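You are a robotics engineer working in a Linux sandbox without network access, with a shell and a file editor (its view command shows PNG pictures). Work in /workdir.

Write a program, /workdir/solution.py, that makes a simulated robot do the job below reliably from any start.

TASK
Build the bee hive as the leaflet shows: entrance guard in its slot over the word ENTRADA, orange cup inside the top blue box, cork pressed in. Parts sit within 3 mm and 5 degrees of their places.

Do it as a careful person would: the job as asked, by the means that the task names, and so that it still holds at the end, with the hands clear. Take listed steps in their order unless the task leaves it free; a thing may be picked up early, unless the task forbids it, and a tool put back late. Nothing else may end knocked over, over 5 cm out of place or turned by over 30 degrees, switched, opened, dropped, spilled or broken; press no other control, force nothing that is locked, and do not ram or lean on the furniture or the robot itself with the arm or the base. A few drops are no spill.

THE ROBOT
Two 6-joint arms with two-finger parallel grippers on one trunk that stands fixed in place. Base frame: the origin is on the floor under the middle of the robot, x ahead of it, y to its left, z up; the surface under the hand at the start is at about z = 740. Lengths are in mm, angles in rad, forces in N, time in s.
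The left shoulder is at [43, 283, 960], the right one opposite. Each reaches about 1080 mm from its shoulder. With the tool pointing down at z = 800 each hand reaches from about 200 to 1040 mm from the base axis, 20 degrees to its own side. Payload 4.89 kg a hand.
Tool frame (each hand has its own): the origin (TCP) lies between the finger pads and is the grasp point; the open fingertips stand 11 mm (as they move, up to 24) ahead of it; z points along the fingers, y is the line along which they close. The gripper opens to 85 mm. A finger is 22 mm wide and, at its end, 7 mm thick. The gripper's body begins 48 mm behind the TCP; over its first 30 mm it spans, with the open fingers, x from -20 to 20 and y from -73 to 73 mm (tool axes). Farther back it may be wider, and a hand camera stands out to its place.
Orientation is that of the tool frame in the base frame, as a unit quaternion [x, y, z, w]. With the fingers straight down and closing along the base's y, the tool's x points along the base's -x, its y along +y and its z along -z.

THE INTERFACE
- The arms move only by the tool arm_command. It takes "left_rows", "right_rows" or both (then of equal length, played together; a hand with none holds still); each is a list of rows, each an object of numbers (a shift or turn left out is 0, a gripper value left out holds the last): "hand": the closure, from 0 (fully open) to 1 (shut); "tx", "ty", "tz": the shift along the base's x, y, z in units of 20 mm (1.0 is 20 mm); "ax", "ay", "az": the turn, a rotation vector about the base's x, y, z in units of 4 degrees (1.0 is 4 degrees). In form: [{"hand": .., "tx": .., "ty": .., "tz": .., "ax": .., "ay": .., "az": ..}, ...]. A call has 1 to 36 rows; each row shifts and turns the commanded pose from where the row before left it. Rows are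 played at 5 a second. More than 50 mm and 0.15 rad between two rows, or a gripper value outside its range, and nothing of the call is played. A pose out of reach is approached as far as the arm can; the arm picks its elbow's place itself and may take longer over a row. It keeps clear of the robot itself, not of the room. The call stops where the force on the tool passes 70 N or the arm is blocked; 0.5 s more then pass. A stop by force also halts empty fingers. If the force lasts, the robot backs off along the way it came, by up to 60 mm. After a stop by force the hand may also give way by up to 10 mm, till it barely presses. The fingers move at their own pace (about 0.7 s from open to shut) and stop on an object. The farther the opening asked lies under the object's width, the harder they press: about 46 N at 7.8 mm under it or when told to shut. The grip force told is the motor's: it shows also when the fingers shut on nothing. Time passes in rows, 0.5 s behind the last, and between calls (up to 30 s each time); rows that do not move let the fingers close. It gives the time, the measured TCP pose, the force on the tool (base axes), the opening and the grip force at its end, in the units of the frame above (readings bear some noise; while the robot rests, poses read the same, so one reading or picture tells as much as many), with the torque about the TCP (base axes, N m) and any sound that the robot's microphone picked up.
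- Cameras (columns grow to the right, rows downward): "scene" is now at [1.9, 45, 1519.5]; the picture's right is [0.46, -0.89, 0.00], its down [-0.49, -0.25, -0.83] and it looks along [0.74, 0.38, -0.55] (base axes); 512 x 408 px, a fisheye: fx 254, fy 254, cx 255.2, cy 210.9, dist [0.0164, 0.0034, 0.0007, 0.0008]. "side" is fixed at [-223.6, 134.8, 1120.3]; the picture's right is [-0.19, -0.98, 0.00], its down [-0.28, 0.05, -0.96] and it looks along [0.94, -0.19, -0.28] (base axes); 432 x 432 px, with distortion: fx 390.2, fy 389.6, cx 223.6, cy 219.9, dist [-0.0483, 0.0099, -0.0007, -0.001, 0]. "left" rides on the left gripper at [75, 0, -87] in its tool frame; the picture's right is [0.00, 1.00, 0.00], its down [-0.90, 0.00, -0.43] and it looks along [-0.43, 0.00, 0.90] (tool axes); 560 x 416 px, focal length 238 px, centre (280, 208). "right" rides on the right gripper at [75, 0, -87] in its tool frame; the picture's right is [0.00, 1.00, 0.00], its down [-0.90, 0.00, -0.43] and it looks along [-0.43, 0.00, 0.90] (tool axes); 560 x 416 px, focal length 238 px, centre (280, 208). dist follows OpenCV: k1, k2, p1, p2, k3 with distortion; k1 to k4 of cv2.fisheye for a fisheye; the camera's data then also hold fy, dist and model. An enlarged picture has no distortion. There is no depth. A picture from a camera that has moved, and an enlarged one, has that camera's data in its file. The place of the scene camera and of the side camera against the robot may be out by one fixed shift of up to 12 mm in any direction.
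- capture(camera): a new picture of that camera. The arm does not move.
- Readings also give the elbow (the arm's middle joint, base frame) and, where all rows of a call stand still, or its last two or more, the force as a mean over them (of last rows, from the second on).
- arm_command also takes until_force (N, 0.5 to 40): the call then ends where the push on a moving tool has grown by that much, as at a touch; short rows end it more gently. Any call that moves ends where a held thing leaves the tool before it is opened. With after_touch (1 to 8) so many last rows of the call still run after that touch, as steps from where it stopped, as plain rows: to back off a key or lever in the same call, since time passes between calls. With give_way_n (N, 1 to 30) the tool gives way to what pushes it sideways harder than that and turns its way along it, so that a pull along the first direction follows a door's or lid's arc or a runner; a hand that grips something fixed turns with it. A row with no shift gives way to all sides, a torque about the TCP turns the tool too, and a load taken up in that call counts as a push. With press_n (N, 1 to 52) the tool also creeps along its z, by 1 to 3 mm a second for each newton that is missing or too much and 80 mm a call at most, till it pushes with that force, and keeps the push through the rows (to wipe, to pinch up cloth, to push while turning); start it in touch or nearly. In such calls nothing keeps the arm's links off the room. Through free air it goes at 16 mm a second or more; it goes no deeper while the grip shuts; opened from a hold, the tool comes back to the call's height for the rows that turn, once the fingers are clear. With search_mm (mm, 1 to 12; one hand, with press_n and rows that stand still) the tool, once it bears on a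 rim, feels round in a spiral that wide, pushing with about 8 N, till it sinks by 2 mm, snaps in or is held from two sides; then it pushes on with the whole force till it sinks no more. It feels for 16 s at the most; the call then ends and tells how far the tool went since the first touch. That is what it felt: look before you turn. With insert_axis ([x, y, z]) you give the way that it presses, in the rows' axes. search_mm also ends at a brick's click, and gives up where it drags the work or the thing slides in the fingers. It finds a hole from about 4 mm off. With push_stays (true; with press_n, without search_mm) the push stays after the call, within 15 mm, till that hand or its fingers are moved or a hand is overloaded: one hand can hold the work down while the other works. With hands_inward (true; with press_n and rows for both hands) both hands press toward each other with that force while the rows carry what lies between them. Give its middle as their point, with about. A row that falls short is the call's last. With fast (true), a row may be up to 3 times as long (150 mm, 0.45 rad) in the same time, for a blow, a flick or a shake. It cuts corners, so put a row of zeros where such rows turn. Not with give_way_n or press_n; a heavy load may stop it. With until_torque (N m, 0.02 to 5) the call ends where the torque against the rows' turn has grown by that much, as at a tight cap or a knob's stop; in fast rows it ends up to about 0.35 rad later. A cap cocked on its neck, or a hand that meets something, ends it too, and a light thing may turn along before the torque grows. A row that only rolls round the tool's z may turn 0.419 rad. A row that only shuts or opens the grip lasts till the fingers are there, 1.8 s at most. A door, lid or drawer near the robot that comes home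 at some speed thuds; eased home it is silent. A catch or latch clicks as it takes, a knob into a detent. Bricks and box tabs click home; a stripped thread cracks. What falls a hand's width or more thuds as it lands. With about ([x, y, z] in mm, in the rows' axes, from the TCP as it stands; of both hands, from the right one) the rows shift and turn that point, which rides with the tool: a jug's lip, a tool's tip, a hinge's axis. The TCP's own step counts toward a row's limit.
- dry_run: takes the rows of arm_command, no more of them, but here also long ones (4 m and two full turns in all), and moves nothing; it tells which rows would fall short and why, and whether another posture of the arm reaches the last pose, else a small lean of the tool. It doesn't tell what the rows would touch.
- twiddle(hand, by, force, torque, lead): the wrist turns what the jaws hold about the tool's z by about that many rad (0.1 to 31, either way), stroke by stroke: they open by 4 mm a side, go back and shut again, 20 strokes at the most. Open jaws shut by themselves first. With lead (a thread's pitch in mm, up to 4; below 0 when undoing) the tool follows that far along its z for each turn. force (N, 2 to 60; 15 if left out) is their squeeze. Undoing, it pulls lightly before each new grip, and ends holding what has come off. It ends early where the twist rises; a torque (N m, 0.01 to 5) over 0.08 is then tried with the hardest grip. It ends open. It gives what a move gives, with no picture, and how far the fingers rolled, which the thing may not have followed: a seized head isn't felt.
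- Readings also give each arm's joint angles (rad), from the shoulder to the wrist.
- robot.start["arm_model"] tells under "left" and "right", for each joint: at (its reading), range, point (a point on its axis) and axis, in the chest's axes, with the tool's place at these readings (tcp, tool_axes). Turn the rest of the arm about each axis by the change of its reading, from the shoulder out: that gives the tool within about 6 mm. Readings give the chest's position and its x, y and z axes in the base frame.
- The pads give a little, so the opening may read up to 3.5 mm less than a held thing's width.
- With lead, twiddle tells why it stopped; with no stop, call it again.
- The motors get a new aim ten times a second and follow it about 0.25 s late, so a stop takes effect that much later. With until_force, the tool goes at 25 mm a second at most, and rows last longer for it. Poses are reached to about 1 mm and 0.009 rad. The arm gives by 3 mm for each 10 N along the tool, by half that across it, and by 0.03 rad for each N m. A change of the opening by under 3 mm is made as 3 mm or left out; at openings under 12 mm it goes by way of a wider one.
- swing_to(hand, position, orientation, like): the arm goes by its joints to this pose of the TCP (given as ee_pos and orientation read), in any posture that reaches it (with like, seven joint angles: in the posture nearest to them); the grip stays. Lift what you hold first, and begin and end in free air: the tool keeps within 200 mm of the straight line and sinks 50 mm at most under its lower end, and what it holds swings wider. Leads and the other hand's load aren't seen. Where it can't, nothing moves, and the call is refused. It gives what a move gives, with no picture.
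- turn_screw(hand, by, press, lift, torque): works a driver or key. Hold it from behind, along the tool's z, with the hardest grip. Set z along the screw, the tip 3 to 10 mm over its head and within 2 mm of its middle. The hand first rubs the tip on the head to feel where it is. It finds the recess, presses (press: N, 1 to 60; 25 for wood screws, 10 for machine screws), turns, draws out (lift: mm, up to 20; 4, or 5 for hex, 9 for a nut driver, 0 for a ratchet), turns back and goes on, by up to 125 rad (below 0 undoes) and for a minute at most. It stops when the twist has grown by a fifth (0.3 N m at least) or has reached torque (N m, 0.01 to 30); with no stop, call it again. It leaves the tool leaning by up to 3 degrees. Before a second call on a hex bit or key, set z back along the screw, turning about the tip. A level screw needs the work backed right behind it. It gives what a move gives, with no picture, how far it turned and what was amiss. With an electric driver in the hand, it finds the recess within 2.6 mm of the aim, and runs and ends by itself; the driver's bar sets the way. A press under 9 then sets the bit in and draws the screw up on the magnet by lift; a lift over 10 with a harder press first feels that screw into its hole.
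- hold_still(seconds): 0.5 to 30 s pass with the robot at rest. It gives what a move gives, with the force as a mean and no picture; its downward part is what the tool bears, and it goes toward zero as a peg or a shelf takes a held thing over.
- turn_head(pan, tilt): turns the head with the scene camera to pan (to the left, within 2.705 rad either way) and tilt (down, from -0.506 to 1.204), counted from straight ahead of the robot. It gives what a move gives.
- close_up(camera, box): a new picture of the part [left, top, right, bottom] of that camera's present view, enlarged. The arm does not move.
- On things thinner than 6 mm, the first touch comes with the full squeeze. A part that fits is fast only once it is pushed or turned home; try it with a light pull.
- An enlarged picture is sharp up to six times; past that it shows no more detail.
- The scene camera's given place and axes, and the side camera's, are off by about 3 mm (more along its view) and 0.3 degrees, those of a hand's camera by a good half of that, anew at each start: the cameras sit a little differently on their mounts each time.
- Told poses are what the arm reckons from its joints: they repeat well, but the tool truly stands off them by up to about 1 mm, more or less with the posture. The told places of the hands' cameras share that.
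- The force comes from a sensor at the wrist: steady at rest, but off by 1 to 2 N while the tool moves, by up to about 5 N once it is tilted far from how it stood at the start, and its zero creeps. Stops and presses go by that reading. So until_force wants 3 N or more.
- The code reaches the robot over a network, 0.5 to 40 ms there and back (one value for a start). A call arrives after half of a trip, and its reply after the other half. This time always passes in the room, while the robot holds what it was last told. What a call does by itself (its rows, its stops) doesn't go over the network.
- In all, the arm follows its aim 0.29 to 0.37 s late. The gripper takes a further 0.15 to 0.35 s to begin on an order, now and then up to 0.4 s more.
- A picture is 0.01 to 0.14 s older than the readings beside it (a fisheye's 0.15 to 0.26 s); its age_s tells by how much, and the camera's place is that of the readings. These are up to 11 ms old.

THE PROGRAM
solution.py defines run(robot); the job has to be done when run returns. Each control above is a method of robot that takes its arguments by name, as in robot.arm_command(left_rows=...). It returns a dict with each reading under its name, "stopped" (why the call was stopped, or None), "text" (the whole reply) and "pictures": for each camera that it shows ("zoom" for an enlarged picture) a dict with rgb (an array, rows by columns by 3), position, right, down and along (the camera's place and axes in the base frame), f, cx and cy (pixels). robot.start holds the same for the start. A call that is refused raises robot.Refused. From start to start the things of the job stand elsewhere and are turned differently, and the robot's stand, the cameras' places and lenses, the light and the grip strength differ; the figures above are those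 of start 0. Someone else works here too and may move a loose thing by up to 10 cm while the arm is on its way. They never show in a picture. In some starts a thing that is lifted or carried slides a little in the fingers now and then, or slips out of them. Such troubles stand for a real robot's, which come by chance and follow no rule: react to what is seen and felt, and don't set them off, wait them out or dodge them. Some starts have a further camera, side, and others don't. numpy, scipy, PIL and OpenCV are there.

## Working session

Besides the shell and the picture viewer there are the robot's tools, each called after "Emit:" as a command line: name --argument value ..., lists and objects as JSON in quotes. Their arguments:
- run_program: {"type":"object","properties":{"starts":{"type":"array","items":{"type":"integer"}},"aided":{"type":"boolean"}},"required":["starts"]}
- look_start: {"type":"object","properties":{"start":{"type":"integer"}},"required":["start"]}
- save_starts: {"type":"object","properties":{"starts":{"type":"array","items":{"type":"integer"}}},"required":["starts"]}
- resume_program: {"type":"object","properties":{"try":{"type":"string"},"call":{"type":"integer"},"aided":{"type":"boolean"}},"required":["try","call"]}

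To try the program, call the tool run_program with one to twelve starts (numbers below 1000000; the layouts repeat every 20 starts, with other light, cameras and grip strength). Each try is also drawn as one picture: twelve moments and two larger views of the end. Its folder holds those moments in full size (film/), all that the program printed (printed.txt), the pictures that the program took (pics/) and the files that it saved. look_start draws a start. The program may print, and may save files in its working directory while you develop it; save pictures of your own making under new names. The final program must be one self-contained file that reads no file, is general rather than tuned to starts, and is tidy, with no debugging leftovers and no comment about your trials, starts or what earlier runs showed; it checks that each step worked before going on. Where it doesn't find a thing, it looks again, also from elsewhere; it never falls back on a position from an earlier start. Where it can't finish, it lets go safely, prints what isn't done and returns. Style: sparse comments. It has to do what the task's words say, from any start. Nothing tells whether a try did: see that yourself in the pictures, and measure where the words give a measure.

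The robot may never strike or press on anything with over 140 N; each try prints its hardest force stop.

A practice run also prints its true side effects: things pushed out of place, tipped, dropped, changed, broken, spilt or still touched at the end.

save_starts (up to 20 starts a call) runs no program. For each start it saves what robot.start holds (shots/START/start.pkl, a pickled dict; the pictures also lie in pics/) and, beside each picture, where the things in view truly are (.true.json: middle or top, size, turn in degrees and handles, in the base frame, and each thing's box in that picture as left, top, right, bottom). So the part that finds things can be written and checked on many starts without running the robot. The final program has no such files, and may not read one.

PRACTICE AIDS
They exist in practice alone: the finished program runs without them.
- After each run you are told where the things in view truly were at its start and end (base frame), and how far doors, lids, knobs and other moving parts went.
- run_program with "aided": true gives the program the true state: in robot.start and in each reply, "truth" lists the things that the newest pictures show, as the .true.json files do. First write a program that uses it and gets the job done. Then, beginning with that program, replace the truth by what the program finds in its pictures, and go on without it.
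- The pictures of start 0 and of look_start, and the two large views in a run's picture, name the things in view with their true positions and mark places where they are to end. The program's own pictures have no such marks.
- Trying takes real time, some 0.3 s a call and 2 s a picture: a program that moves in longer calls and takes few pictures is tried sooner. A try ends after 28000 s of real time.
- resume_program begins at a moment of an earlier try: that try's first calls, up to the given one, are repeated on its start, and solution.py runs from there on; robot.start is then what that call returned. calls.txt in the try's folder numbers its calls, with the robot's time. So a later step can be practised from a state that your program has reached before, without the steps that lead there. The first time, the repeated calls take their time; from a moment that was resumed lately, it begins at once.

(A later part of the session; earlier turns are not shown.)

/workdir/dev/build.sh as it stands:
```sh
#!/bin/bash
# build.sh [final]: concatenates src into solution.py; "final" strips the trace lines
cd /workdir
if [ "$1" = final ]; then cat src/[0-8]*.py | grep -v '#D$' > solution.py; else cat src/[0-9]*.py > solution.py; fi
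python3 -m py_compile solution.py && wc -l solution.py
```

```bash
cd /workdir && cat src/50_hand.py src/60_world.py src/70_plan.py src/90_debug.py; cat dev/ed.py dev/replay.py dev/g.py
```

```text
# ---------------------------------------------------------------- one hand

class Trouble(Exception):
    """A step went wrong in a way that calls for a fresh look."""


class Hand:
    def __init__(self, robot, readings, name):
        self.robot, self.readings, self.name = robot, readings, name
        self.arm = Arm(readings, name)
        self.lens = {key: value for key, value in readings["pictures"][name].items() if key != "rgb"}
        self.mount = inverse(self.pose) @ camera_pose(self.lens)
        self.correction, self.calibrated = LEVEL, False
        self.park = frame((420, 470 if name == "left" else -470, 1090)) @ DOWN
        self.load, self.hold, self.width = None, None, None

    @property
    def pose(self):
        return frame(self.readings[self.name + "_ee_pos"],
                     Rotation.from_quat(self.readings[self.name + "_orientation"]).as_matrix())

    @property
    def force(self):
        return np.array(self.readings[self.name + "_ft_force"])

    @property
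    def opening(self):
        return float(np.clip(self.readings[self.name + "_finger_gap"], 0, OPEN))

    def grips(self, width):
        return width - 4 < self.opening < width + 2.5

    def command(self, rows, **options):
        """Plays rows; tells whether they ran to their end."""
        reply = self.robot.arm_command(**{self.name + "_rows": rows}, **options)
        self.readings.update(reply)
        if reply["stopped"]: trace("STOP", self.name, reply["stopped"][:150], self.force)  #D
        return not reply["stopped"]

    def follow(self, poses, step=40.0, **options):
        rows, at = [], self.pose
        for pose in poses:
            distance, angle = difference(at, pose)
            count = max(1, math.ceil(distance / step), math.ceil(angle / 7.5))
            change = np.r_[(pose[:3, 3] - at[:3, 3]) / 20, np.degrees(turn_vector(pose[:3, :3] @ at[:3, :3].T)) / 4]
            rows += [dict(zip(("tx", "ty", "tz", "ax", "ay", "az"), (change / count).tolist()))] * count
            at = pose
        return all(self.command(rows[k:k + 36], **options) for k in range(0, len(rows), 36))

    def rise(self, height, step=12.0):
        return self.follow([shifted(self.pose, height * Z)], step)

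    def set_opening(self, opening):
        self.command([{"hand": float(np.clip(1 - opening / OPEN, 0, 1))}] * 3)

    def let_go(self, opening):
        self.set_opening(opening)
        self.load = None

    def in_the_way(self, tool):
        return moved(tool, np.vstack([pads(self.opening), knuckles(self.opening), HOUSING[:11]]))

    def preview(self, tool):
        """The view that the camera would have, without its picture."""
        view = View(self.lens, None, spheres=self.in_the_way(tool))
        view.pose = tool @ self.mount @ self.correction
        return view

    def look(self, brown, point=None, radius=None):
        """A picture, enlarged round a point if one is given, and the tool's pose for it."""
        if point is None:
            picture = self.robot.capture(camera=self.name)["pictures"][self.name]
        else:
            view = self.preview(self.pose)
            half = np.minimum(max(radius * view.scale(point), 40) * view.size / view.size[1], view.size / 2)
            middle = np.clip(view.project(point), half, view.size - half)
            box = [round(float(edge)) for edge in (*(middle - half), *(middle + half))]
            picture = self.robot.close_up(camera=self.name, box=box)["pictures"]["zoom"]
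        tool = camera_pose(picture) @ inverse(self.mount)
        view = View(picture, table_colour(picture["rgb"]) if brown is None else brown, self.correction, self.in_the_way(tool))
        view.tool = tool
        if self.load:
            self.load.pose = tool @ self.hold
        return view


# ---------------------------------------------------------------- what stands where

class Thing:
    def __init__(self, shape):
        self.shape, self.pose = shape, None
        self.placed = self.lost = False
        self.not_at, self.vetted = [], None

    @property
    def middle(self):
        return carry(self.pose, self.shape.middle)

    @property
    def top(self):
        return carry(self.pose, self.shape.points)[:, 2].max()


class World:
    def __init__(self):
        self.level = 740.0
        self.things = [Thing(shape) for shape in (YELLOW, GREEN, BLUE, BLUE, LID, BASE, LEAFLET, BLOCK, CUP, CORK, GUARD)]
        self.posts, self.ground = [], np.zeros((0, 3))
        self.head_error = np.zeros(3)

    def all(self, shape):
        return [thing for thing in self.things if thing.shape is shape]

    def one(self, shape):
        return self.all(shape)[0]

    def placed(self, *without):
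        return [(t.shape, t.pose) for t in self.things if t.pose is not None and t not in without]

    def solids(self, *without):
        return Solids(self.placed(*without))

    def find(self, thing, views, rise=0.5):
        """Searches pictures of the whole table for a thing."""
        base = self.one(BASE)
        centre = np.array([750.0, 0, self.level]) if base.pose is None else base.pose[:3, 3]
        if thing.shape is LEAFLET:
            thing.pose = find_leaflet(views, centre)
            return
        others = self.solids(thing)
        fits = [fit for view in views for fit in search(view, thing.shape, others, self.level, centre, 640, rise, 2)
                if all(np.linalg.norm(fit.pose[:3, 3] - spot) > 30 for spot in thing.not_at)]
        fit = max(fits, key=lambda f: f.merit * f.colour, default=None)
        trace("find", thing.shape.name, fit)  #D
        thing.pose = fit and fit.pose

    def move_base(self, pose):
        """Takes a better measure of the base; the first one also shows the error of the head camera."""
        base = self.one(BASE)
        if not self.head_error.any():
            self.head_error = pose[:3, 3] - base.pose[:3, 3]
            for thing in self.things:
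                if thing.pose is not None:
                    thing.pose = self.on_table(thing.shape, shifted(thing.pose, self.head_error * [1, 1, thing.shape is not LEAFLET]))
        base.pose = pose

    def on_table(self, shape, pose):
        rest = max(shape.rests, key=lambda r: r[2, :3] @ pose[2, :3])
        return shifted(pose, Z * (self.level + rest[2, 3] - pose[2, 3]))

    def map_table(self, views):
        """Notes where the table is free, and where something unknown stands on it."""
        cell, offsets = 10.0, np.arange(-700, 701, 10.0)
        base = self.one(BASE).pose[:3, 3]
        points = np.dstack([*np.meshgrid(base[0] + offsets, base[1] + offsets), np.full((len(offsets),) * 2, self.level)])
        bare, seen = np.zeros((2, *points.shape[:2]), bool)
        for view in views:
            colours = sample(view.colours, view.project(points))
            bare |= view.in_frame(points) & (np.linalg.norm(colours[..., :2], axis=2) < 0.11) & (colours[..., 2] > -0.7)
            seen |= view.in_frame(points)
        known, solids = np.zeros_like(bare), self.solids()
        for row, line in zip(known, points):
            row[:] = solids.hide(line + Z, views[0].eye, 7.0)

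        def morph(mask, operation, size):
            disc = cv2.getStructuringElement(cv2.MORPH_ELLIPSE, (2 * round(size / cell / 2) + 1,) * 2)
            return cv2.morphologyEx(mask.astype(np.uint8), operation, disc) > 0

        free = morph(bare | known, cv2.MORPH_OPEN, 20)
        unknown = morph(morph(free, cv2.MORPH_CLOSE, 140) & seen & ~free, cv2.MORPH_OPEN, 20)
        self.posts = [(POST, frame(point)) for point in points[::2, ::2][unknown[::2, ::2]]]
        roomy = morph(morph(free, cv2.MORPH_CLOSE, 20) & ~unknown, cv2.MORPH_ERODE, 100)
        self.ground = points[::3, ::3][roomy[::3, ::3]]


# ---------------------------------------------------------------- grasps

class Grasp:
    """The tool in a part's frame, given by the point between the shut fingertips."""

    def __init__(self, tips, rotation, width, opening, squeeze, cost=0.0):
        self.pose = frame(tips) @ rotation @ frame(-Z * fingertip(width))
        self.width, self.opening, self.squeeze, self.cost = width, opening, squeeze, cost


def corner_dip(tilt):
    return 11 * abs(math.sin(math.radians(tilt)))


def wall_grasps(shape):
    for quarter, flip, tilt in itertools.product(range(4), (0, 180), (0, -12, 12, -24, 24)):
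        side = turn(Z, 90 * quarter)
        tips = carry(side, (0, -(OUTER + INNER) / 2, shape.height - 25 + corner_dip(tilt)))
        yield Grasp(tips, side @ turn(Z, flip) @ DOWN @ turn(Y, tilt), OUTER - INNER, 40, 0)


def cleat_grasps():
    for x, flip, tilt in itertools.product((-44.8, 44.8), (90, -90), (0, -10, 10, -20, 20)):
        yield Grasp((x, 0, 25.5 + corner_dip(tilt)), turn(Z, flip) @ DOWN @ turn(Y, tilt), 17.2, 40, 0)


def round_grasps(height, past, width, squeeze):
    for yaw, tilt in itertools.product(range(0, 360, 15), (0, 15, 30, 45, 60, 90, 120, 135, 150, 180)):
        for sign in (1, -1) if 0 < tilt < 180 else (1,):
            rotation = turn(Z, yaw) @ DOWN @ turn(Y, sign * tilt)
            reach = past if tilt % 90 == 0 else past - 0.55 * corner_dip(min(tilt % 90, 45))
            yield Grasp(height * Z + reach * rotation[:3, 2], rotation, width, width + 15, squeeze)


def guard_grasps():
    for flip, tilt in itertools.product((90, -90), (-20, -10, 0, 10, 19, 28, 38, 50)):
        rotation = turn(X, -tilt) @ turn(Z, flip) @ DOWN
        yield Grasp((0, -2.5, 30.5), rotation, 40, 56, 36, 0.8 * (flip > 0))


def own_room(shape, grasp):
    spheres = np.vstack([pads(grasp.opening), knuckles(grasp.opening), HOUSING, CAMERA])
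    return own_solids(shape).gaps(moved(grasp.pose, spheres)).min()


GRASPS = {shape: [grasp for grasp in grasps if own_room(shape, grasp) > 2] for shape, grasps in (
    (YELLOW, wall_grasps(YELLOW)), (GREEN, wall_grasps(GREEN)), (BLUE, wall_grasps(BLUE)), (LID, cleat_grasps()),
    (CUP, round_grasps(16, 7, 36, 33)), (CORK, round_grasps(18.5, 6, 24, 16)), (GUARD, guard_grasps()))}


# ---------------------------------------------------------------- planning

LOOSE_HEIGHT = 62.0


def body(opening, cache={}):
    """The gripper's spheres with their safety margins, and the room that each would like beyond."""
    opening = round(opening)
    if opening not in cache:
        groups = ((pads(opening), 1, 6), (knuckles(opening), 3, 14), (HOUSING, 6, 25), (CAMERA, 6, 25))
        cache[opening] = (np.vstack([spheres + [0, 0, 0, margin] for spheres, margin, _ in groups]),
                          np.concatenate([np.full(len(spheres), wish) for spheres, _, wish in groups]))
    return cache[opening]


def lean(pose):
    return angle_between(pose[:3, 2], -Z)


class Plan:
    def __init__(self, cost, hand, grasp, goal, drop):
        self.cost, self.hand, self.grasp, self.goal, self.drop = cost, hand, grasp, goal, drop
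        self.later = None


class Planner:
    """Judges poses and paths of a hand among the given things."""

    def __init__(self, world, placed):
        self.level, self.solids = world.level, Solids(placed)
        self.unknown = Solids(world.posts)

    def gaps(self, spheres):
        return np.minimum(self.solids.gaps(spheres), spheres[:, 2] - spheres[:, 3] - self.level)

    @staticmethod
    def spheres(hand, angles, own):
        pose, links = hand.arm.place(angles)
        return np.vstack([moved(pose, own), links + [0, 0, 0, 12]])

    def strain(self, hand, pose, opening):
        """How awkward a pose is; infinite where it is out of reach or touches something."""
        angles, spare = hand.arm.solve(pose)
        if spare < 3 or lean(pose) > 62:
            return np.inf
        own, wish = body(opening)
        spheres = self.spheres(hand, angles, own)
        gaps = self.gaps(spheres)
        if gaps.min() < 0:
            return np.inf
        cramped = 1 - min(1.0, (gaps[:len(own)] / wish).min(), gaps[len(own):].min() / 40)
        unknown = max(0.0, 1 - self.unknown.gaps(spheres, 30).min() / 30)
        return (3 * cramped ** 2 + 3 * min(unknown, 2) ** 2 + 2 * max(0, 1 - spare / 60) ** 2 + (lean(pose) / 35) ** 2
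                + (angles[0] / 1.2) ** 2 + (angles[5] / 3) ** 2 / 2 + max(0, 1 - (hand.arm.roll_limit - abs(angles[5])) / 0.5))

    def line(self, hand, a, b, own):
        """Gaps of each sphere at steps along a straight move, or None out of reach."""
        count = max(1, math.ceil(difference(a, b)[0] / 14))
        solved = [hand.arm.solve(between(a, b, k / count)) for k in range(count + 1)]
        if min(spare for _, spare in solved[1:]) < 2:
            return None
        return self.gaps(np.vstack([self.spheres(hand, angles, own) for angles, _ in solved])).reshape(count + 1, -1)

    def can_rise(self, hand, pose, opening, height):
        gaps = self.line(hand, pose, shifted(pose, height * Z), body(opening)[0])
        return gaps is not None and gaps.min() >= 0

    def hover(self, thing, grasp):
        """The pose over a grasp from which the thing is looked at."""
        pose = thing.pose @ grasp.pose
        lowest = carry(pose, pads(grasp.opening)[:, :3])[:, 2].min() - 4
        return shifted(pose, Z * (max(thing.top + 18, self.level + LOOSE_HEIGHT + 6) - lowest))

    def transfer(self, hands, thing, goals, most_drop=0.0, rise=45.0):
        """The best hand, grasp and goal for moving a thing."""
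        options, known = [], {}
        for hand, grasp in itertools.product(hands, GRASPS[thing.shape]):
            cost = grasp.cost + self.strain(hand, thing.pose @ grasp.pose, grasp.opening)
            for goal in goals if cost < np.inf else ():
                pose = goal @ grasp.pose
                key = hand, np.rint(pose[:3] * [50, 50, 50, 2] + 0.01).astype(int).tobytes()
                if key not in known:
                    known[key] = self.release(hand, pose, grasp, most_drop)
                if known[key][0] < np.inf:
                    options.append(Plan(cost + known[key][0], hand, grasp, goal, known[key][1]))
        for plan in sorted(options, key=lambda p: p.cost)[:200]:
            pick, opening = thing.pose @ plan.grasp.pose, plan.grasp.opening
            height = (self.hover(thing, plan.grasp) - pick)[2, 3]
            if (self.can_rise(plan.hand, pick, opening, height)
                    and self.can_rise(plan.hand, shifted(plan.goal @ plan.grasp.pose, plan.drop * Z), opening, rise)):
                return plan
        return None

    def release(self, hand, pose, grasp, most_drop):
        """The lowest height over a pose, up to most_drop, at which the hand has room, with its strain."""
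        if not most_drop:
            return self.strain(hand, pose, grasp.opening), 0.0
        strain = self.strain(hand, shifted(pose, (most_drop + 4) * Z), grasp.opening)
        for drop in np.arange(0, most_drop + 0.1) if strain < np.inf else ():
            if all(self.strain(hand, shifted(pose, drop * Z), w) < np.inf for w in (grasp.width, grasp.opening)):
                return strain + (drop / 16) ** 2, drop
        return np.inf, 0.0

    def exits(self, hand, pose, own):
        """Poses over this one that a straight move reaches, with the way's length."""
        inward = unit((hand.arm.root - pose[:3, 3]) * [1, 1, 0])
        found = [(0.0, pose)]
        for rise in (25, 55, 100, 160, 230, 310):
            for pull in (0, 0.25 * rise, 0.6 * rise, 1.2 * rise):
                via = shifted(pose, rise * Z + pull * inward)
                gaps = self.line(hand, pose, via, own)
                if gaps is not None and (gaps >= np.minimum(gaps[0] - 1.5, 0)).all():
                    found.append((rise + pull, via))
                    break
        return found

    def route(self, hand, goal):
        """Legs of a free path, each a list of poses; high enough to pass over any loose part."""
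        own = body(hand.opening)[0]
        if hand.load:
            own = np.vstack([own, balls(carry(hand.hold, hand.load.shape.points[::2]), 3)])
        start = hand.pose
        pairs = sorted(itertools.product(self.exits(hand, start, own), self.exits(hand, goal, own)),
                       key=lambda pair: pair[0][0] + pair[1][0])
        for wary, room in ((True, 14), (True, 4), (False, 4)):
            for (out, a), (back, b) in pairs:
                first, last = hand.arm.solve(a)[0], hand.arm.solve(b)[0]
                count = max(1, math.ceil(np.abs((last - first) * [1000, 900, 700, 350, 350, 150]).max() / 20))
                path = np.linspace(first, last, count + 1)
                if all(self.is_free(hand, path[k::4], own, room, wary) for k in range(min(4, len(path)))):
                    sweep = [hand.arm.place(angles)[0] for angles in path[2:-1:2]] + [b]
                    return [[a]] * bool(out) + [sweep] + [[goal]] * bool(back)
        return None

    def is_free(self, hand, path, own, room, wary):
        spheres = np.vstack([self.spheres(hand, angles, own) for angles in path])
        return ((spheres[:, 2] - spheres[:, 3]).min() > self.level + LOOSE_HEIGHT - 2
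                and self.solids.gaps(spheres, room + 1).min() > room
                and not (wary and self.unknown.gaps(spheres, room + 1).min() < room))

    def vantages(self, hands, thing, others, rotations=None, distances=(1.0,)):
        """Poses from which a hand camera sees a thing well, the best first."""
        reach = 60 + 0.8 * thing.shape.radius
        found = []
        for hand in hands:
            spots = [(35, 0, reach * distance) for distance in distances]
            if hand.load:
                spots = itertools.product((20, 65, 110), (0, -70, 70, -130, 130), (reach * 0.75, reach * 1.1, reach * 1.5))
            turns = rotations or [turn(Z, yaw) @ turn(Y, -tilt) @ DOWN
                                  for yaw in range(0, 360, 30) for tilt in (0, 20, 40)]
            for rotation, spot in itertools.product(turns, spots):
                pose = frame(thing.middle) @ frame(rotation=rotation[:3, :3]) @ frame(-np.array(spot))
                strain = self.strain(hand, pose, hand.opening)
                solids = Solids(others + ([(hand.load.shape, pose @ hand.hold)] if hand.load else []))
                if strain == np.inf or (hand.load and self.gaps(balls(
                        carry(pose @ hand.hold, hand.load.shape.points), 20)).min() < 0):
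                    continue
                view = hand.preview(pose)
                in_sight = view.edges(thing.shape, thing.pose, solids)[4]
                distance = np.linalg.norm(view.eye - thing.middle)
                turned = difference(pose, rotations[0])[1] if rotations else 0
                found.append((0.5 * strain + 6 * (1 - in_sight) + distance / 100 + turned / 30, hand, pose))
        return [(hand, pose) for _, hand, pose in sorted(found, key=lambda f: f[0])]


import pickle as _pk, time as _time
_N = [0]
_T0 = _time.process_time()


def trace(*args, view=None, axes=None):
    out, fit = [], None
    for a in args:
        if isinstance(a, Fit):
            fit = a
            out.append(f"[{np.round(a.pose[:3, 3], 1).tolist()} yaw {heading(a.pose[:3, 0]):.1f} tilt {angle_between(a.pose[:3, 2], Z):.1f} e{a.edge:.2f} c{a.colour:.2f} s{a.in_sight:.2f} m{a.merit:.0f}" + (f" r{a.rails:.0f}]" if a.shape is YELLOW else "]"))
        elif isinstance(a, Plan):
            g = a.grasp.pose
            out.append(f"[{a.hand.name} cost {a.cost:.1f} later {a.later} drop {a.drop} place lean {lean(a.goal @ g):.0f} cam {heading((a.goal @ g)[:3, 0]):.0f} at {np.round(a.goal[:3, 3]).tolist()}]")
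            plan = a
        elif isinstance(a, np.ndarray) and a.shape == (4, 4):
            if fit is not None:
                R = np.eye(3) if axes is None else axes
                d = R.T @ (carry(fit.pose, fit.shape.middle) - carry(a, fit.shape.middle))
                w = R.T @ np.degrees(turn_vector(fit.pose[:3, :3] @ a[:3, :3].T))
                out.append(f"d{np.round(d, 1).tolist()} w{np.round(w, 1).tolist()}")
            else:
                out.append(f"from {np.round(a[:3, 3]).tolist()}" + (f" lean {lean(a @ plan.grasp.pose):.0f}" if args[0] == "plan" and args[2] else ""))
        elif isinstance(a, (np.ndarray, list)):
            out.append(str(np.round(np.array(a, float), 2).tolist()))
        elif isinstance(a, float):
            out.append(f"{a:.2f}")
        else:
            out.append(str(a))
    tag = ""
    if view is not None and fit is not None and _SAVE:
        _N[0] += 1
        tag = f"#{_N[0]} "
        im = np.clip(view.image, 0, 255).astype(np.uint8)
        for u in view.edges(fit.shape, fit.pose, Solids([]))[1]:
            cv2.circle(im, tuple(int(k * 8) for k in u), 7, (255, 0, 255), -1, cv2.LINE_AA, 3)
        cv2.putText(im, f"{_N[0]} {args[0]} {args[1]}", (3, 30), 0, 0.5, (255, 255, 0), 1)
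        cv2.imwrite(f"f{_N[0]:03d}.jpg", im[..., ::-1])
    line = f"{tag}" + " ".join(out)
    if _SAVE:
        with open("trace.txt", "a") as f:
            f.write(f"c{_CALLS[0]} {_time.process_time() - _T0:.0f}s {line}\n")
    elif _LOUD:
        print(line)


_SAVE, _LOUD, _CALLS = False, False, [0]
_run = run


class _Spy:
    def __init__(self, robot):
        self._r, self.start, self.Refused, self.log = robot, robot.start, robot.Refused, [("start", {}, robot.start)]

    def __getattr__(self, name):
        def call(**k):
            _CALLS[0] += 1
            r = getattr(self._r, name)(**k)
            self.log.append((name, k, r))
            return r
        return call


def run(robot):
    global _SAVE
    _SAVE = True
    spy = _Spy(robot)
    try:
        _run(spy)
    finally:
        _pk.dump(spy.log, open("log.pkl", "wb"))
def sub(f,*pairs):
    f='/workdir/src/'+f; s=open(f).read()
    for a,b in zip(pairs[::2],pairs[1::2]):
        assert s.count(a)==1,(s.count(a),a)
        s=s.replace(a,b)
    open(f,'w').write(s)
def swap(f,start,end,new):
    f='/workdir/src/'+f; s=open(f).read(); a=s.index(start); b=s.index(end,a+1) if end else len(s)
    open(f,'w').write(s[:a]+new+s[b:])
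exec(open('/workdir/dev/common.py').read())
class End(Exception): pass
class Fake:
    Refused=ValueError
    def __init__(s,d,upto):
        s.log=pickle.load(open(d+'/log.pkl','rb')); s.start=s.log[0][2]; s.k=0; s.upto=min(upto,len(s.log)-1)
    def __getattr__(s,name):
        def call(**k):
            if s.k>=s.upto: raise End
            s.k+=1; n,a,r=s.log[s.k]
            if n!=name: print('diverged at',s.k,n,name); raise End
            return r
        return call
def replay(d,upto=10**6,loud=False):
    global _LOUD
    _LOUD=loud
    job=Job(Fake(d,upto))
    try: job.build()
    except (End,Trouble) as e: print('ended',job.robot.k,repr(e))
    return job
import sys,glob,cv2,numpy as np
sys.path.insert(0,'/workdir/dev')
from mont import grid
# usage: g.py out cols scale files...
out,cols,sc=sys.argv[1],int(sys.argv[2]),float(sys.argv[3])
ims=[]
for f in sys.argv[4:]:
    im=cv2.imread(f)
    if out.endswith("_r"): im=im[::-1,::-1].copy()
    if sc!=1: im=cv2.resize(im,None,fx=sc,fy=sc,interpolation=cv2.INTER_AREA if sc<1 else cv2.INTER_CUBIC)
    p=f.split('/'); cv2.putText(im,p[1][:3]+'/'+p[-1][:-4] if len(p)>2 else p[-1],(3,13),0,0.45,(0,255,255),1); ims.append(im)
cv2.imwrite('/workdir/view/'+out+'.png',grid(ims,cols))
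```

```bash
cd /workdir && dev/build.sh
```

```text
1794 solution.py
```

Emit:
run_program --starts '[24]'

```text
start 24: the program ran to its end; ended at 599 s after 311 calls; force stops 0; side effects: none; picture: runs/011_start24/film.png
truly, at the start (base frame, mm): entrance guard middle [781.0, 224.0, 753.0], turned 58.0 degrees; brood box middle [912.0, 35.0, 766.0], turned -91.0 degrees; upper brood box middle [907.0, -283.0, 766.0], turned 167.0 degrees; honey super middle [717.0, -1.0, 761.0], turned 10.0 degrees; honey super middle [734.0, -284.0, 761.0], turned -109.0 degrees; feeder cup middle [705.0, 152.0, 753.0], turned 66.0 degrees; hive lid middle [946.0, -482.0, 760.0], turned -26.0 degrees; vent cork middle [661.0, -167.0, 754.0], turned -6.0 degrees; parts block middle [885.0, 155.0, 748.0], turned -90.0 degrees
truly, at the end (base frame, mm): entrance guard middle [762.0, -140.0, 799.0], turned -90.0 degrees; brood box middle [832.0, -140.0, 791.0], turned -90.0 degrees; upper brood box middle [836.0, -140.0, 836.0], turned 90.0 degrees; honey super middle [837.0, -141.0, 911.0], turned 90.0 degrees; honey super middle [837.0, -141.0, 876.0], turned -90.0 degrees; feeder cup middle [836.0, -142.0, 908.0], turned 81.0 degrees; hive lid middle [999.0, -22.0, 793.0], turned 132.0 degrees; vent cork middle [661.0, -167.0, 754.0], turned -6.0 degrees
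yellow box: in its place
guard: in its place
green box: in its place
blue box: in its place
blue box: in its place
cup: in its place
lid: stopped on the way
lid: it is nowhere to be seen
lid: it is nowhere to be seen
Stopped: the lid could not be put in its place
Not done: lid, cork
```

```bash
cd /workdir && grep -v ' find ' runs/011_start24/trace.txt | cut -c1-230
```

```text
c10 23s #1 calibrate left [[835.4, -139.8, 736.8] yaw -90.0 tilt 0.0 e0.95 c0.86 s0.99 m65] d[1.4, -8.8, -11.0] w[-0.0, 0.0, 0.3]
c12 23s #2 calibrate left [[835.5, -139.5, 738.1] yaw -90.0 tilt 0.0 e0.95 c0.89 s0.94 m66] d[0.1, 0.3, 1.2] w[0.0, 0.0, -0.0]
c14 23s #3 calibrate left [[836.6, -139.9, 738.5] yaw -90.0 tilt 0.0 e0.96 c0.88 s0.99 m69] d[1.1, -0.4, 0.4] w[-0.0, -0.0, -0.0]
c16 24s #4 calibrate left [[834.5, -140.2, 738.0] yaw -90.0 tilt 0.0 e0.98 c0.89 s0.95 m75] d[-2.2, -0.4, -0.5] w[0.0, 0.0, 0.0]
c16 24s camera left [-0.91, 1.28, -1.56] [-0.04, 0.04, 0.02] [835.19, -140.15, 739.89, -90.02] cost 6.06
c19 24s #5 calibrate right [[836.4, -142.0, 739.2] yaw -90.1 tilt 0.0 e0.98 c0.93 s1.00 m75] d[1.2, -1.9, -0.7] w[-0.0, -0.0, -0.1]
c21 24s #6 calibrate right [[836.1, -142.1, 738.7] yaw -90.1 tilt 0.0 e0.93 c0.92 s0.95 m63] d[-0.3, -0.0, -0.5] w[0.0, -0.0, 0.1]
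c23 24s #7 calibrate right [[835.1, -141.0, 739.0] yaw -90.0 tilt 0.0 e0.94 c0.92 s0.98 m67] d[-1.0, 1.1, 0.3] w[-0.0, -0.0, 0.0]
c25 25s #8 calibrate right [[837.3, -141.3, 739.1] yaw -90.0 tilt 0.0 e0.90 c0.96 s1.00 m62] d[2.2, -0.3, 0.1] w[0.0, 0.0, -0.0]
c25 25s camera right [0.83, 0.89, -0.65] [0.01, 0.05, 0.01] [836.2, -140.87, 739.96, -90.03] cost 1.27
c25 26s plan guard [left cost 0.2 later 2.4931306181725184 drop 0.0 place lean 0 cam 90 at [674.0, 293.0, 741.0]] from [767.0, 239.0, 741.0] lean 0
c29 27s #9 spot guard [[764.3, 235.0, 740.2] yaw 57.7 tilt 38.0 e1.00 c0.85 s1.00 m29] d[-2.9, -4.3, -1.1] w[-0.0, -0.0, -0.3]
c29 27s #10 spot parts block [[884.9, 155.3, 739.9] yaw -90.0 tilt 0.0 e0.98 c0.69 s0.84 m32] d[-1.0, -4.4, -0.1] w[-0.0, 0.0, -0.3]
c29 27s #11 spot cup [[705.4, 151.9, 739.3] yaw -0.0 tilt 0.0 e0.97 c0.86 s1.00 m35] d[-4.4, -4.5, -0.7] w[-0.0, 0.0, -0.0]
c32 27s #12 between guard [[764.6, 234.7, 739.9] yaw 57.7 tilt 38.0 e1.00 c0.79 s1.00 m34] d[0.3, -0.2, -0.3] w[-0.0, -0.0, -0.0]
c33 27s grip 40.00 16.90 [-1.0, 0.2, 1.0]
c35 27s #13 held guard [[765.3, 234.3, 759.9] yaw 57.6 tilt 39.0 e0.98 c0.79 s0.97 m31] d[-0.4, 0.2, 0.6] w[0.5, 0.9, 0.1]
c38 27s #14 spot parts block [[885.3, 155.1, 739.5] yaw -89.9 tilt 0.0 e0.97 c0.85 s0.86 m33] d[0.3, -0.2, -0.5] w[0.0, 0.0, 0.1]
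c38 27s #15 spot cup [[705.8, 151.0, 738.5] yaw 0.1 tilt 0.0 e0.96 c0.67 s0.89 m20] d[0.4, -0.9, -0.7] w[-0.0, -0.0, 0.1]
c39 27s #16 held guard [[672.7, 293.3, 813.3] yaw 0.2 tilt 38.3 e0.97 c0.75 s0.97 m31] d[0.1, -0.0, -0.0] w[0.0, -0.2, 0.1]
c41 27s STOP left stopped in row 9 (left hand): the force on the tool changed by as much as was asked; the commanded pose now lies on the row's line, as far along as th [-0.5, 0.0, 1.3]
c41 27s lower [0.74, 0.53, -1.57] [-0.5, 0.0, 1.3] [0.0, -0.09, 0.02]
c43 27s plan cup [right cost 0.3 later None drop 0.0 place lean 0 cam -135 at [836.0, -141.0, 896.0]] from [706.0, 151.0, 739.0] lean 0
c43 28s plan cork [right cost 0.4 later None drop 0.0 place lean 0 cam -135 at [836.0, -141.0, 938.0]] from [670.0, -166.0, 740.0] lean 0
c43 28s plan yellow box [left cost 0.7 later None drop 0.0 place lean 12 cam 180 at [836.0, -141.0, 764.0]] from [919.0, 37.0, 740.0] lean 12
c46 28s #17 spot yellow box [[864.1, 48.0, 739.6] yaw -90.2 tilt 0.1 e0.97 c0.99 s0.77 m64 r0] d[-55.2, 10.5, -0.4] w[0.1, -0.0, 0.7]
c46 28s #18 spot parts block [[884.8, 155.1, 740.2] yaw -90.0 tilt 0.0 e0.93 c0.77 s1.00 m34] d[-0.4, -0.0, 0.8] w[0.0, 0.0, -0.1]
c46 28s plan yellow box [right cost 0.3 later None drop 0.0 place lean 12 cam 180 at [836.0, -141.0, 764.0]] from [864.0, 48.0, 740.0] lean 12
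c50 28s #19 spot yellow box [[865.5, 47.2, 739.2] yaw -90.3 tilt 0.2 e0.96 c0.99 s0.93 m88 r22] d[1.3, -0.8, -0.4] w[0.0, -0.1, -0.1]
c53 28s #20 between yellow box [[865.5, 47.1, 739.2] yaw -90.2 tilt 0.1 e0.90 c0.97 s0.81 m65 r20] d[0.0, -0.1, -0.0] w[-0.0, 0.0, 0.1]
c54 28s grip 16.80 30.00 [-0.6, -0.7, -0.2]
c56 28s #21 held yellow box [[865.5, 47.1, 759.9] yaw -90.3 tilt 0.4 e0.92 c0.91 s0.83 m73 r23] d[0.0, 0.3, -0.1] w[-0.1, -0.0, 0.0]
c59 29s #22 fixed base [[836.0, -141.0, 740.5] yaw -90.0 tilt 0.1 e0.93 c0.98 s0.80 m63] d[-0.2, -0.1, 0.6] w[0.0, -0.1, 0.0]
c63 30s #23 held yellow box [[835.9, -140.8, 777.6] yaw -89.7 tilt 0.3 e0.93 c0.91 s0.83 m74 r24] d[-0.0, -0.0, -0.0] w[0.0, 0.0, -0.1]
c65 30s STOP right stopped in row 12 (right hand): the force on the tool changed by as much as was asked; the commanded pose now lies on the row's line, as far along as  [0.5, -0.7, -0.1]
c65 30s lower [0.2, 0.2, -0.12] [0.5, -0.7, -0.1] [0.02, 0.13, -0.01]
c68 30s #24 check yellow box [[836.4, -140.7, 764.2] yaw -90.1 tilt 0.1 e0.95 c0.98 s0.91 m88 r25] d[-0.3, 0.4, -0.3] w[0.1, 0.1, -0.1]
c68 30s plan guard [right cost 2.5 later None drop 13.0 place lean 10 cam 180 at [772.0, -141.0, 776.0]] from [674.0, 293.0, 741.0] lean 28
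c72 30s #25 spot guard [[676.4, 292.5, 740.9] yaw 0.5 tilt 38.0 e0.98 c0.83 s1.00 m27] d[2.5, -0.1, -0.4] w[-0.0, 0.0, 0.5]
c75 30s #26 between guard [[676.2, 293.1, 740.5] yaw 0.4 tilt 38.0 e0.93 c0.79 s1.00 m38] d[-0.2, 0.6, -0.4] w[-0.0, -0.0, -0.2]
c76 30s grip 40.00 17.50 [-0.1, -0.8, 0.7]
c78 30s #27 held guard [[676.7, 293.7, 759.5] yaw 0.5 tilt 37.8 e0.94 c0.76 s1.00 m39] d[-0.5, 0.1, 0.8] w[-0.0, 0.2, -0.1]
c81 31s #28 fixed yellow box [[836.3, -141.2, 764.2] yaw -90.2 tilt 0.0 e0.97 c0.96 s1.00 m84 r11] d[-0.0, -0.5, 0.0] w[-0.0, -0.0, -0.0]
c84 31s #29 held guard [[771.7, -141.4, 821.8] yaw -90.3 tilt 0.1 e0.92 c0.89 s1.00 m37] d[0.1, 0.0, -0.1] w[-0.0, 0.0, 0.2]
c84 31s #30 fixed yellow box [[836.4, -140.8, 764.0] yaw -90.2 tilt 0.1 e0.88 c0.99 s0.46 m38 r17] d[0.0, 0.4, -0.2] w[0.0, -0.1, 0.0]
c86 31s guard 10.00 [-0.24, 0.08, 0.02] [-0.9, -0.5, 0.2]
c89 31s #31 check guard [[771.0, -140.8, 776.6] yaw -90.1 tilt 0.2 e0.96 c0.87 s0.75 m31] d[0.2, -0.8, 0.7] w[0.2, 0.0, 0.1]
c89 31s plan green box [right cost 0.1 later None drop 0.0 place lean 0 cam 180 at [837.0, -141.0, 809.0]] from [911.0, -282.0, 740.0] lean 0
c93 31s #32 spot green box [[908.5, -284.5, 739.2] yaw 167.0 tilt 0.1 e0.92 c0.99 s0.89 m61] d[-2.4, -2.8, -0.8] w[0.0, -0.0, 0.2]
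c93 31s #33 spot blue box [[734.5, -284.7, 739.3] yaw 71.2 tilt 0.1 e0.96 c1.00 s0.87 m76] d[-2.5, -2.7, -0.7] w[0.1, 0.1, -0.0]
c93 31s #34 spot cork [[660.5, -166.2, 739.7] yaw -0.0 tilt 0.0 e0.98 c0.61 s0.79 m19] d[-9.0, -0.3, -0.3] w[0.0, 0.0, -0.0]
c96 31s #35 between green box [[908.3, -284.4, 739.5] yaw 167.0 tilt 0.1 e0.87 c0.97 s0.74 m45] d[-0.2, 0.1, 0.3] w[0.0, -0.0, 0.0]
c97 31s grip 17.20 29.90 [-0.8, 0.0, 0.0]
c99 31s #36 held green box [[908.1, -284.9, 759.1] yaw 167.0 tilt 0.2 e0.89 c0.95 s0.78 m51] d[-0.1, -0.1, -0.0] w[0.0, 0.0, -0.1]
c102 32s #37 fixed yellow box [[835.9, -140.4, 763.9] yaw -90.1 tilt 0.1 e0.97 c0.92 s0.89 m84 r10] d[-0.5, 0.3, -0.1] w[0.1, 0.0, 0.0]
c105 32s #38 held green box [[836.7, -140.5, 813.4] yaw 89.7 tilt 0.1 e0.93 c0.98 s0.84 m59] d[-0.1, 0.2, 9.9] w[-0.2, 0.0, -0.1]
c107 32s #39 held green box [[836.3, -141.0, 822.2] yaw 89.8 tilt 0.3 e0.90 c0.98 s0.83 m56] d[0.1, -0.0, -0.0] w[-0.0, -0.2, -0.1]
c109 32s STOP right stopped in row 13 (right hand): the force on the tool changed by as much as was asked; the commanded pose now lies on the row's line, as far along as  [-0.6, -0.4, 1.1]
c109 32s lower [0.49, -0.16, 0.12] [-0.6, -0.4, 1.1] [-0.02, -0.09, -0.01]
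c112 33s #40 check green box [[837.2, -140.8, 809.4] yaw 90.3 tilt 0.2 e0.96 c1.00 s0.88 m66] d[0.2, 0.6, 0.5] w[0.1, 0.3, -179.6]
c112 33s plan cork [right cost 0.4 later None drop 0.0 place lean 0 cam -135 at [836.0, -141.0, 939.0]] from [661.0, -166.0, 740.0] lean 0
c112 33s plan blue box [right cost 0.0 later None drop 0.0 place lean 0 cam -180 at [837.0, -141.0, 854.0]] from [734.0, -285.0, 739.0] lean 0
c117 33s #41 spot blue box [[734.7, -284.4, 739.6] yaw 71.2 tilt 0.1 e0.97 c1.00 s0.91 m80] d[0.2, 0.3, 0.3] w[-0.0, -0.0, 0.0]
c120 33s #42 between blue box [[734.8, -284.3, 739.4] yaw 71.2 tilt 0.1 e0.89 c0.99 s0.76 m56] d[0.1, 0.1, -0.2] w[0.0, -0.0, -0.1]
c121 33s grip 16.80 29.30 [-0.4, -0.1, 0.0]
c123 33s #43 held blue box [[735.3, -283.3, 758.9] yaw 71.1 tilt 0.3 e0.88 c0.97 s0.79 m59] d[0.0, 0.3, 0.1] w[-0.2, -0.3, 0.1]
c126 34s #44 fixed green box [[837.6, -141.2, 809.0] yaw 90.3 tilt 0.1 e0.95 c0.99 s1.00 m78] d[0.4, -0.4, -0.4] w[-0.0, -0.1, -0.0]
c129 34s #45 held blue box [[837.3, -140.8, 867.4] yaw 90.3 tilt 0.3 e0.90 c0.99 s0.79 m61] d[0.1, -0.0, -0.0] w[0.1, 0.1, -0.1]
c131 34s STOP right stopped in row 12 (right hand): the force on the tool changed by as much as was asked; the commanded pose now lies on the row's line, as far along as  [-0.4, -0.3, 0.4]
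c131 34s lower [0.26, -0.34, 0.14] [-0.4, -0.3, 0.4] [0.07, -0.08, 0.01]
c134 34s #46 check blue box [[837.5, -141.0, 854.5] yaw 90.3 tilt 0.2 e0.95 c1.00 s0.89 m77] d[0.1, 0.4, 0.4] w[-0.4, -0.1, -180.0]
c134 34s plan blue box [right cost 0.3 later None drop 0.0 place lean 0 cam -90 at [837.0, -141.0, 889.0]] from [721.0, 1.0, 740.0] lean 0
c139 34s #47 spot blue box [[718.9, -2.0, 739.2] yaw 10.0 tilt 0.0 e0.98 c1.00 s0.89 m79] d[-2.4, -3.3, -0.8] w[-0.0, -0.0, 0.3]
c139 34s #48 spot cup [[707.5, 152.5, 738.7] yaw 0.6 tilt 0.0 e0.95 c0.82 s1.00 m32] d[1.7, 1.5, 0.1] w[0.0, -0.0, 0.5]
c142 34s #49 between blue box [[718.4, -2.3, 739.5] yaw 9.9 tilt 0.1 e0.91 c1.00 s0.72 m54] d[-0.5, -0.3, 0.2] w[-0.0, -0.0, -0.1]
c143 34s grip 17.20 29.70 [-0.8, -0.2, 0.2]
c145 34s #50 held blue box [[718.3, -2.1, 759.3] yaw 10.0 tilt 0.1 e0.92 c0.98 s0.76 m58] d[-0.1, 0.1, 0.5] w[-0.2, -0.2, -0.1]
c148 35s #51 fixed blue box [[837.7, -141.8, 854.4] yaw 90.4 tilt 0.0 e0.96 c1.00 s0.96 m82] d[0.2, -0.8, -0.1] w[0.0, -0.0, 0.1]
c151 36s #52 held blue box [[837.9, -141.8, 890.7] yaw 90.4 tilt 1.0 e0.91 c0.99 s0.84 m64] d[0.4, 0.1, 12.4] w[-0.0, -0.9, -0.1]
c153 36s #53 held blue box [[837.5, -142.7, 902.0] yaw 90.4 tilt 0.5 e0.88 c0.99 s0.84 m60] d[0.1, -0.0, -0.0] w[-0.1, 0.1, 0.0]
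c155 36s STOP right stopped in row 12 (right hand): the force on the tool changed by as much as was asked; the commanded pose now lies on the row's line, as far along as  [-2.2, -0.4, 1.2]
c155 36s lower [-0.67, 0.68, 0.45] [-2.2, -0.4, 1.2] [0.05, -0.12, -0.04]
c158 36s #54 check blue box [[838.5, -141.8, 889.2] yaw 90.4 tilt 0.4 e0.92 c1.00 s0.85 m67] d[0.5, 1.1, -0.2] w[-0.3, 0.4, -180.0]
c158 36s plan cup [right cost 0.3 later None drop 0.0 place lean 0 cam -135 at [838.0, -142.0, 896.0]] from [707.0, 152.0, 739.0] lean 0
c162 36s #55 spot cup [[707.1, 151.7, 738.9] yaw 0.8 tilt 0.1 e0.95 c0.92 s1.00 m31] d[-0.3, -0.8, 0.2] w[0.0, -0.0, 0.2]
c165 36s #56 between cup [[707.0, 151.6, 739.6] yaw 1.1 tilt 0.1 e0.99 c0.87 s1.00 m39] d[-0.1, -0.0, 0.7] w[0.0, -0.0, 0.3]
c166 36s grip 34.30 16.90 [0.3, -0.5, 0.6]
c168 36s #57 held cup [[707.8, 151.0, 759.1] yaw 1.1 tilt 0.6 e0.95 c0.81 s0.94 m33] d[-0.4, 0.1, 0.2] w[-0.1, -0.5, -0.0]
c171 37s #58 fixed blue box [[838.1, -142.2, 889.3] yaw 90.4 tilt 0.0 e0.94 c1.00 s0.94 m80] d[-0.4, -0.5, 0.1] w[0.0, 0.0, -0.0]
c175 37s #59 held cup [[838.1, -142.4, 907.4] yaw 15.3 tilt 0.4 e0.93 c0.77 s0.95 m33] d[0.0, 0.0, 0.1] w[-0.1, 0.1, 0.0]
c175 37s #60 fixed blue box [[837.8, -142.0, 889.7] yaw 90.4 tilt 0.2 e0.92 c1.00 s0.53 m39] d[-0.3, 0.2, 0.4] w[0.1, -0.1, -0.0]
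c177 37s lower [-0.47, 0.52, -2.33] [-0.3, 1.0, 3.5] [0.1, -0.12, 0.01]
c180 37s #61 check cup [[837.0, -142.8, 894.9] yaw 15.4 tilt 0.3 e0.95 c0.75 s0.82 m32] d[0.7, -0.8, -1.9] w[-0.2, 0.3, 105.0]
c180 37s plan lid [right cost 0.2 later None drop 0.0 place lean 0 cam -180 at [837.0, -142.0, 925.0]] from [950.0, -483.0, 740.0] lean 0
c185 38s #62 spot lid [[947.2, -482.2, 740.2] yaw 153.6 tilt 0.0 e0.89 c0.95 s0.96 m34] d[-3.1, 1.0, 0.2] w[-0.0, -0.0, 0.3]
c188 38s #63 between lid [[947.4, -482.2, 739.9] yaw 153.6 tilt 0.0 e0.85 c0.90 s0.87 m30] d[0.2, -0.0, -0.3] w[0.0, -0.0, 0.0]
c189 38s grip 16.00 29.80 [-0.1, -0.2, 0.7]
c191 38s #64 held lid [[946.3, -481.9, 758.7] yaw 153.4 tilt 1.4 e0.81 c0.94 s0.85 m25] d[-0.3, -0.9, 0.7] w[1.1, -0.2, 0.2]
c194 38s #65 fixed blue box [[838.4, -142.7, 889.2] yaw 90.5 tilt 0.1 e0.96 c0.99 s0.79 m76] d[0.6, -0.6, -0.6] w[-0.1, -0.0, 0.1]
c195 38s STOP right stopped in row 5 (right hand): the held thing left the tool; the commanded pose is now the measured one [-0.1, -0.9, 0.4]
c199 39s #66 spot lid [[838.5, -89.5, 740.0] yaw -3.9 tilt 0.0 e0.14 c0.00 s0.44 m-100] d[0.9, -11.9, 0.0] w[-0.0, 0.0, -3.9]
c203 39s #67 spot lid [[835.5, -70.9, 740.1] yaw -6.0 tilt 0.0 e0.19 c0.00 s0.63 m-100] d[-2.0, 6.7, 0.1] w[-0.0, 0.0, -6.0]
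c213 41s #68 spot lid [[957.7, -42.7, 739.1] yaw 4.0 tilt 0.0 e0.27 c0.18 s0.97 m-100] d[-6.4, 0.3, -0.2] w[0.0, -0.0, -12.9]
c216 41s #69 spot lid [[958.1, -43.6, 739.7] yaw 6.3 tilt 0.0 e0.23 c0.12 s0.72 m-100] d[-6.1, -0.6, 0.5] w[0.0, 0.0, -10.6]
c233 44s #70 spot lid [[726.7, -138.3, 740.3] yaw -0.8 tilt 0.0 e0.32 c0.00 s0.85 m-100] d[0.7, 2.6, -0.1] w[-0.0, 0.0, -0.8]
c237 44s #71 spot lid [[948.5, -142.3, 740.5] yaw 7.7 tilt 0.0 e0.25 c0.06 s0.86 m-100] d[2.5, -1.4, -0.1] w[0.0, 0.0, 7.7]
c239 44s #72 spot lid [[717.3, -361.5, 740.7] yaw -1.9 tilt 0.0 e0.08 c0.00 s1.00 m-100] d[-8.6, 9.4, 0.3] w[0.0, -0.0, -1.9]
c241 45s #73 spot lid [[958.2, -374.7, 740.7] yaw 5.9 tilt 0.0 e0.07 c0.00 s1.00 m-100] d[12.3, -3.7, 0.1] w[-0.0, 0.0, 5.9]
c244 45s #74 spot lid [[739.0, 87.1, 740.4] yaw -1.3 tilt 0.0 e0.08 c0.00 s1.00 m-100] d[12.9, -2.0, -0.1] w[0.0, 0.0, -1.3]
c246 46s #75 spot lid [[960.7, 79.9, 740.7] yaw -4.0 tilt 0.0 e0.21 c0.04 s0.98 m-100] d[14.7, -9.1, 0.0] w[0.0, 0.0, -4.0]
c249 46s #76 spot lid [[728.3, -566.5, 740.4] yaw 2.9 tilt 0.0 e0.05 c0.00 s1.00 m-100] d[2.4, 4.5, 0.0] w[-0.0, -0.0, 2.9]
c251 46s #77 spot lid [[950.8, -563.0, 740.7] yaw -4.1 tilt 0.0 e0.04 c0.00 s1.00 m-100] d[5.0, 8.0, 0.2] w[-0.0, 0.0, -4.1]
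c254 47s #78 spot lid [[720.9, 281.2, 740.4] yaw 2.2 tilt 0.0 e0.16 c0.00 s1.00 m-100] d[-5.2, -7.8, -0.1] w[-0.0, -0.0, 2.2]
c256 47s #79 spot lid [[946.0, 289.7, 741.1] yaw 1.7 tilt 0.0 e0.16 c0.00 s1.00 m-100] d[-0.1, 0.7, 0.4] w[-0.0, -0.0, 1.7]
c287 51s #80 spot lid [[731.5, -138.5, 740.1] yaw -0.4 tilt 0.0 e0.35 c0.00 s0.82 m-100] d[5.5, 2.4, -0.3] w[-0.0, 0.0, -0.4]
c291 51s #81 spot lid [[946.9, -142.8, 741.1] yaw 5.7 tilt 0.0 e0.25 c0.07 s0.85 m-100] d[0.9, -1.9, 0.4] w[0.0, -0.0, 5.7]
c293 52s #82 spot lid [[721.6, -362.0, 740.7] yaw -2.1 tilt 0.0 e0.07 c0.00 s1.00 m-100] d[-4.3, 9.0, 0.3] w[-0.0, -0.0, -2.1]
c295 52s #83 spot lid [[953.2, -367.3, 740.6] yaw -2.6 tilt 0.0 e0.10 c0.00 s1.00 m-100] d[7.3, 3.7, 0.0] w[0.0, -0.0, -2.6]
c298 52s #84 spot lid [[729.2, 88.2, 740.7] yaw -2.2 tilt 0.0 e0.07 c0.00 s1.00 m-100] d[3.1, -0.9, 0.2] w[0.0, 0.0, -2.2]
c300 53s #85 spot lid [[960.7, 79.7, 740.5] yaw -3.6 tilt 0.0 e0.23 c0.04 s0.98 m-100] d[14.7, -9.3, -0.2] w[0.0, 0.0, -3.6]
c303 53s #86 spot lid [[725.9, -565.8, 740.5] yaw 2.3 tilt 0.0 e0.08 c0.00 s1.00 m-100] d[0.0, 5.2, 0.2] w[-0.0, -0.0, 2.3]
c305 53s #87 spot lid [[945.9, -562.5, 740.8] yaw -3.4 tilt 0.0 e0.05 c0.00 s1.00 m-100] d[0.0, 8.5, 0.2] w[-0.0, 0.0, -3.4]
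c308 54s #88 spot lid [[729.0, 281.6, 740.7] yaw 1.8 tilt 0.0 e0.13 c0.00 s1.00 m-100] d[2.9, -7.4, 0.2] w[0.0, -0.0, 1.8]
c310 54s #89 spot lid [[945.1, 289.4, 740.8] yaw 1.1 tilt 0.0 e0.19 c0.00 s1.00 m-100] d[-1.0, 0.4, 0.1] w[-0.0, -0.0, 1.1]
```

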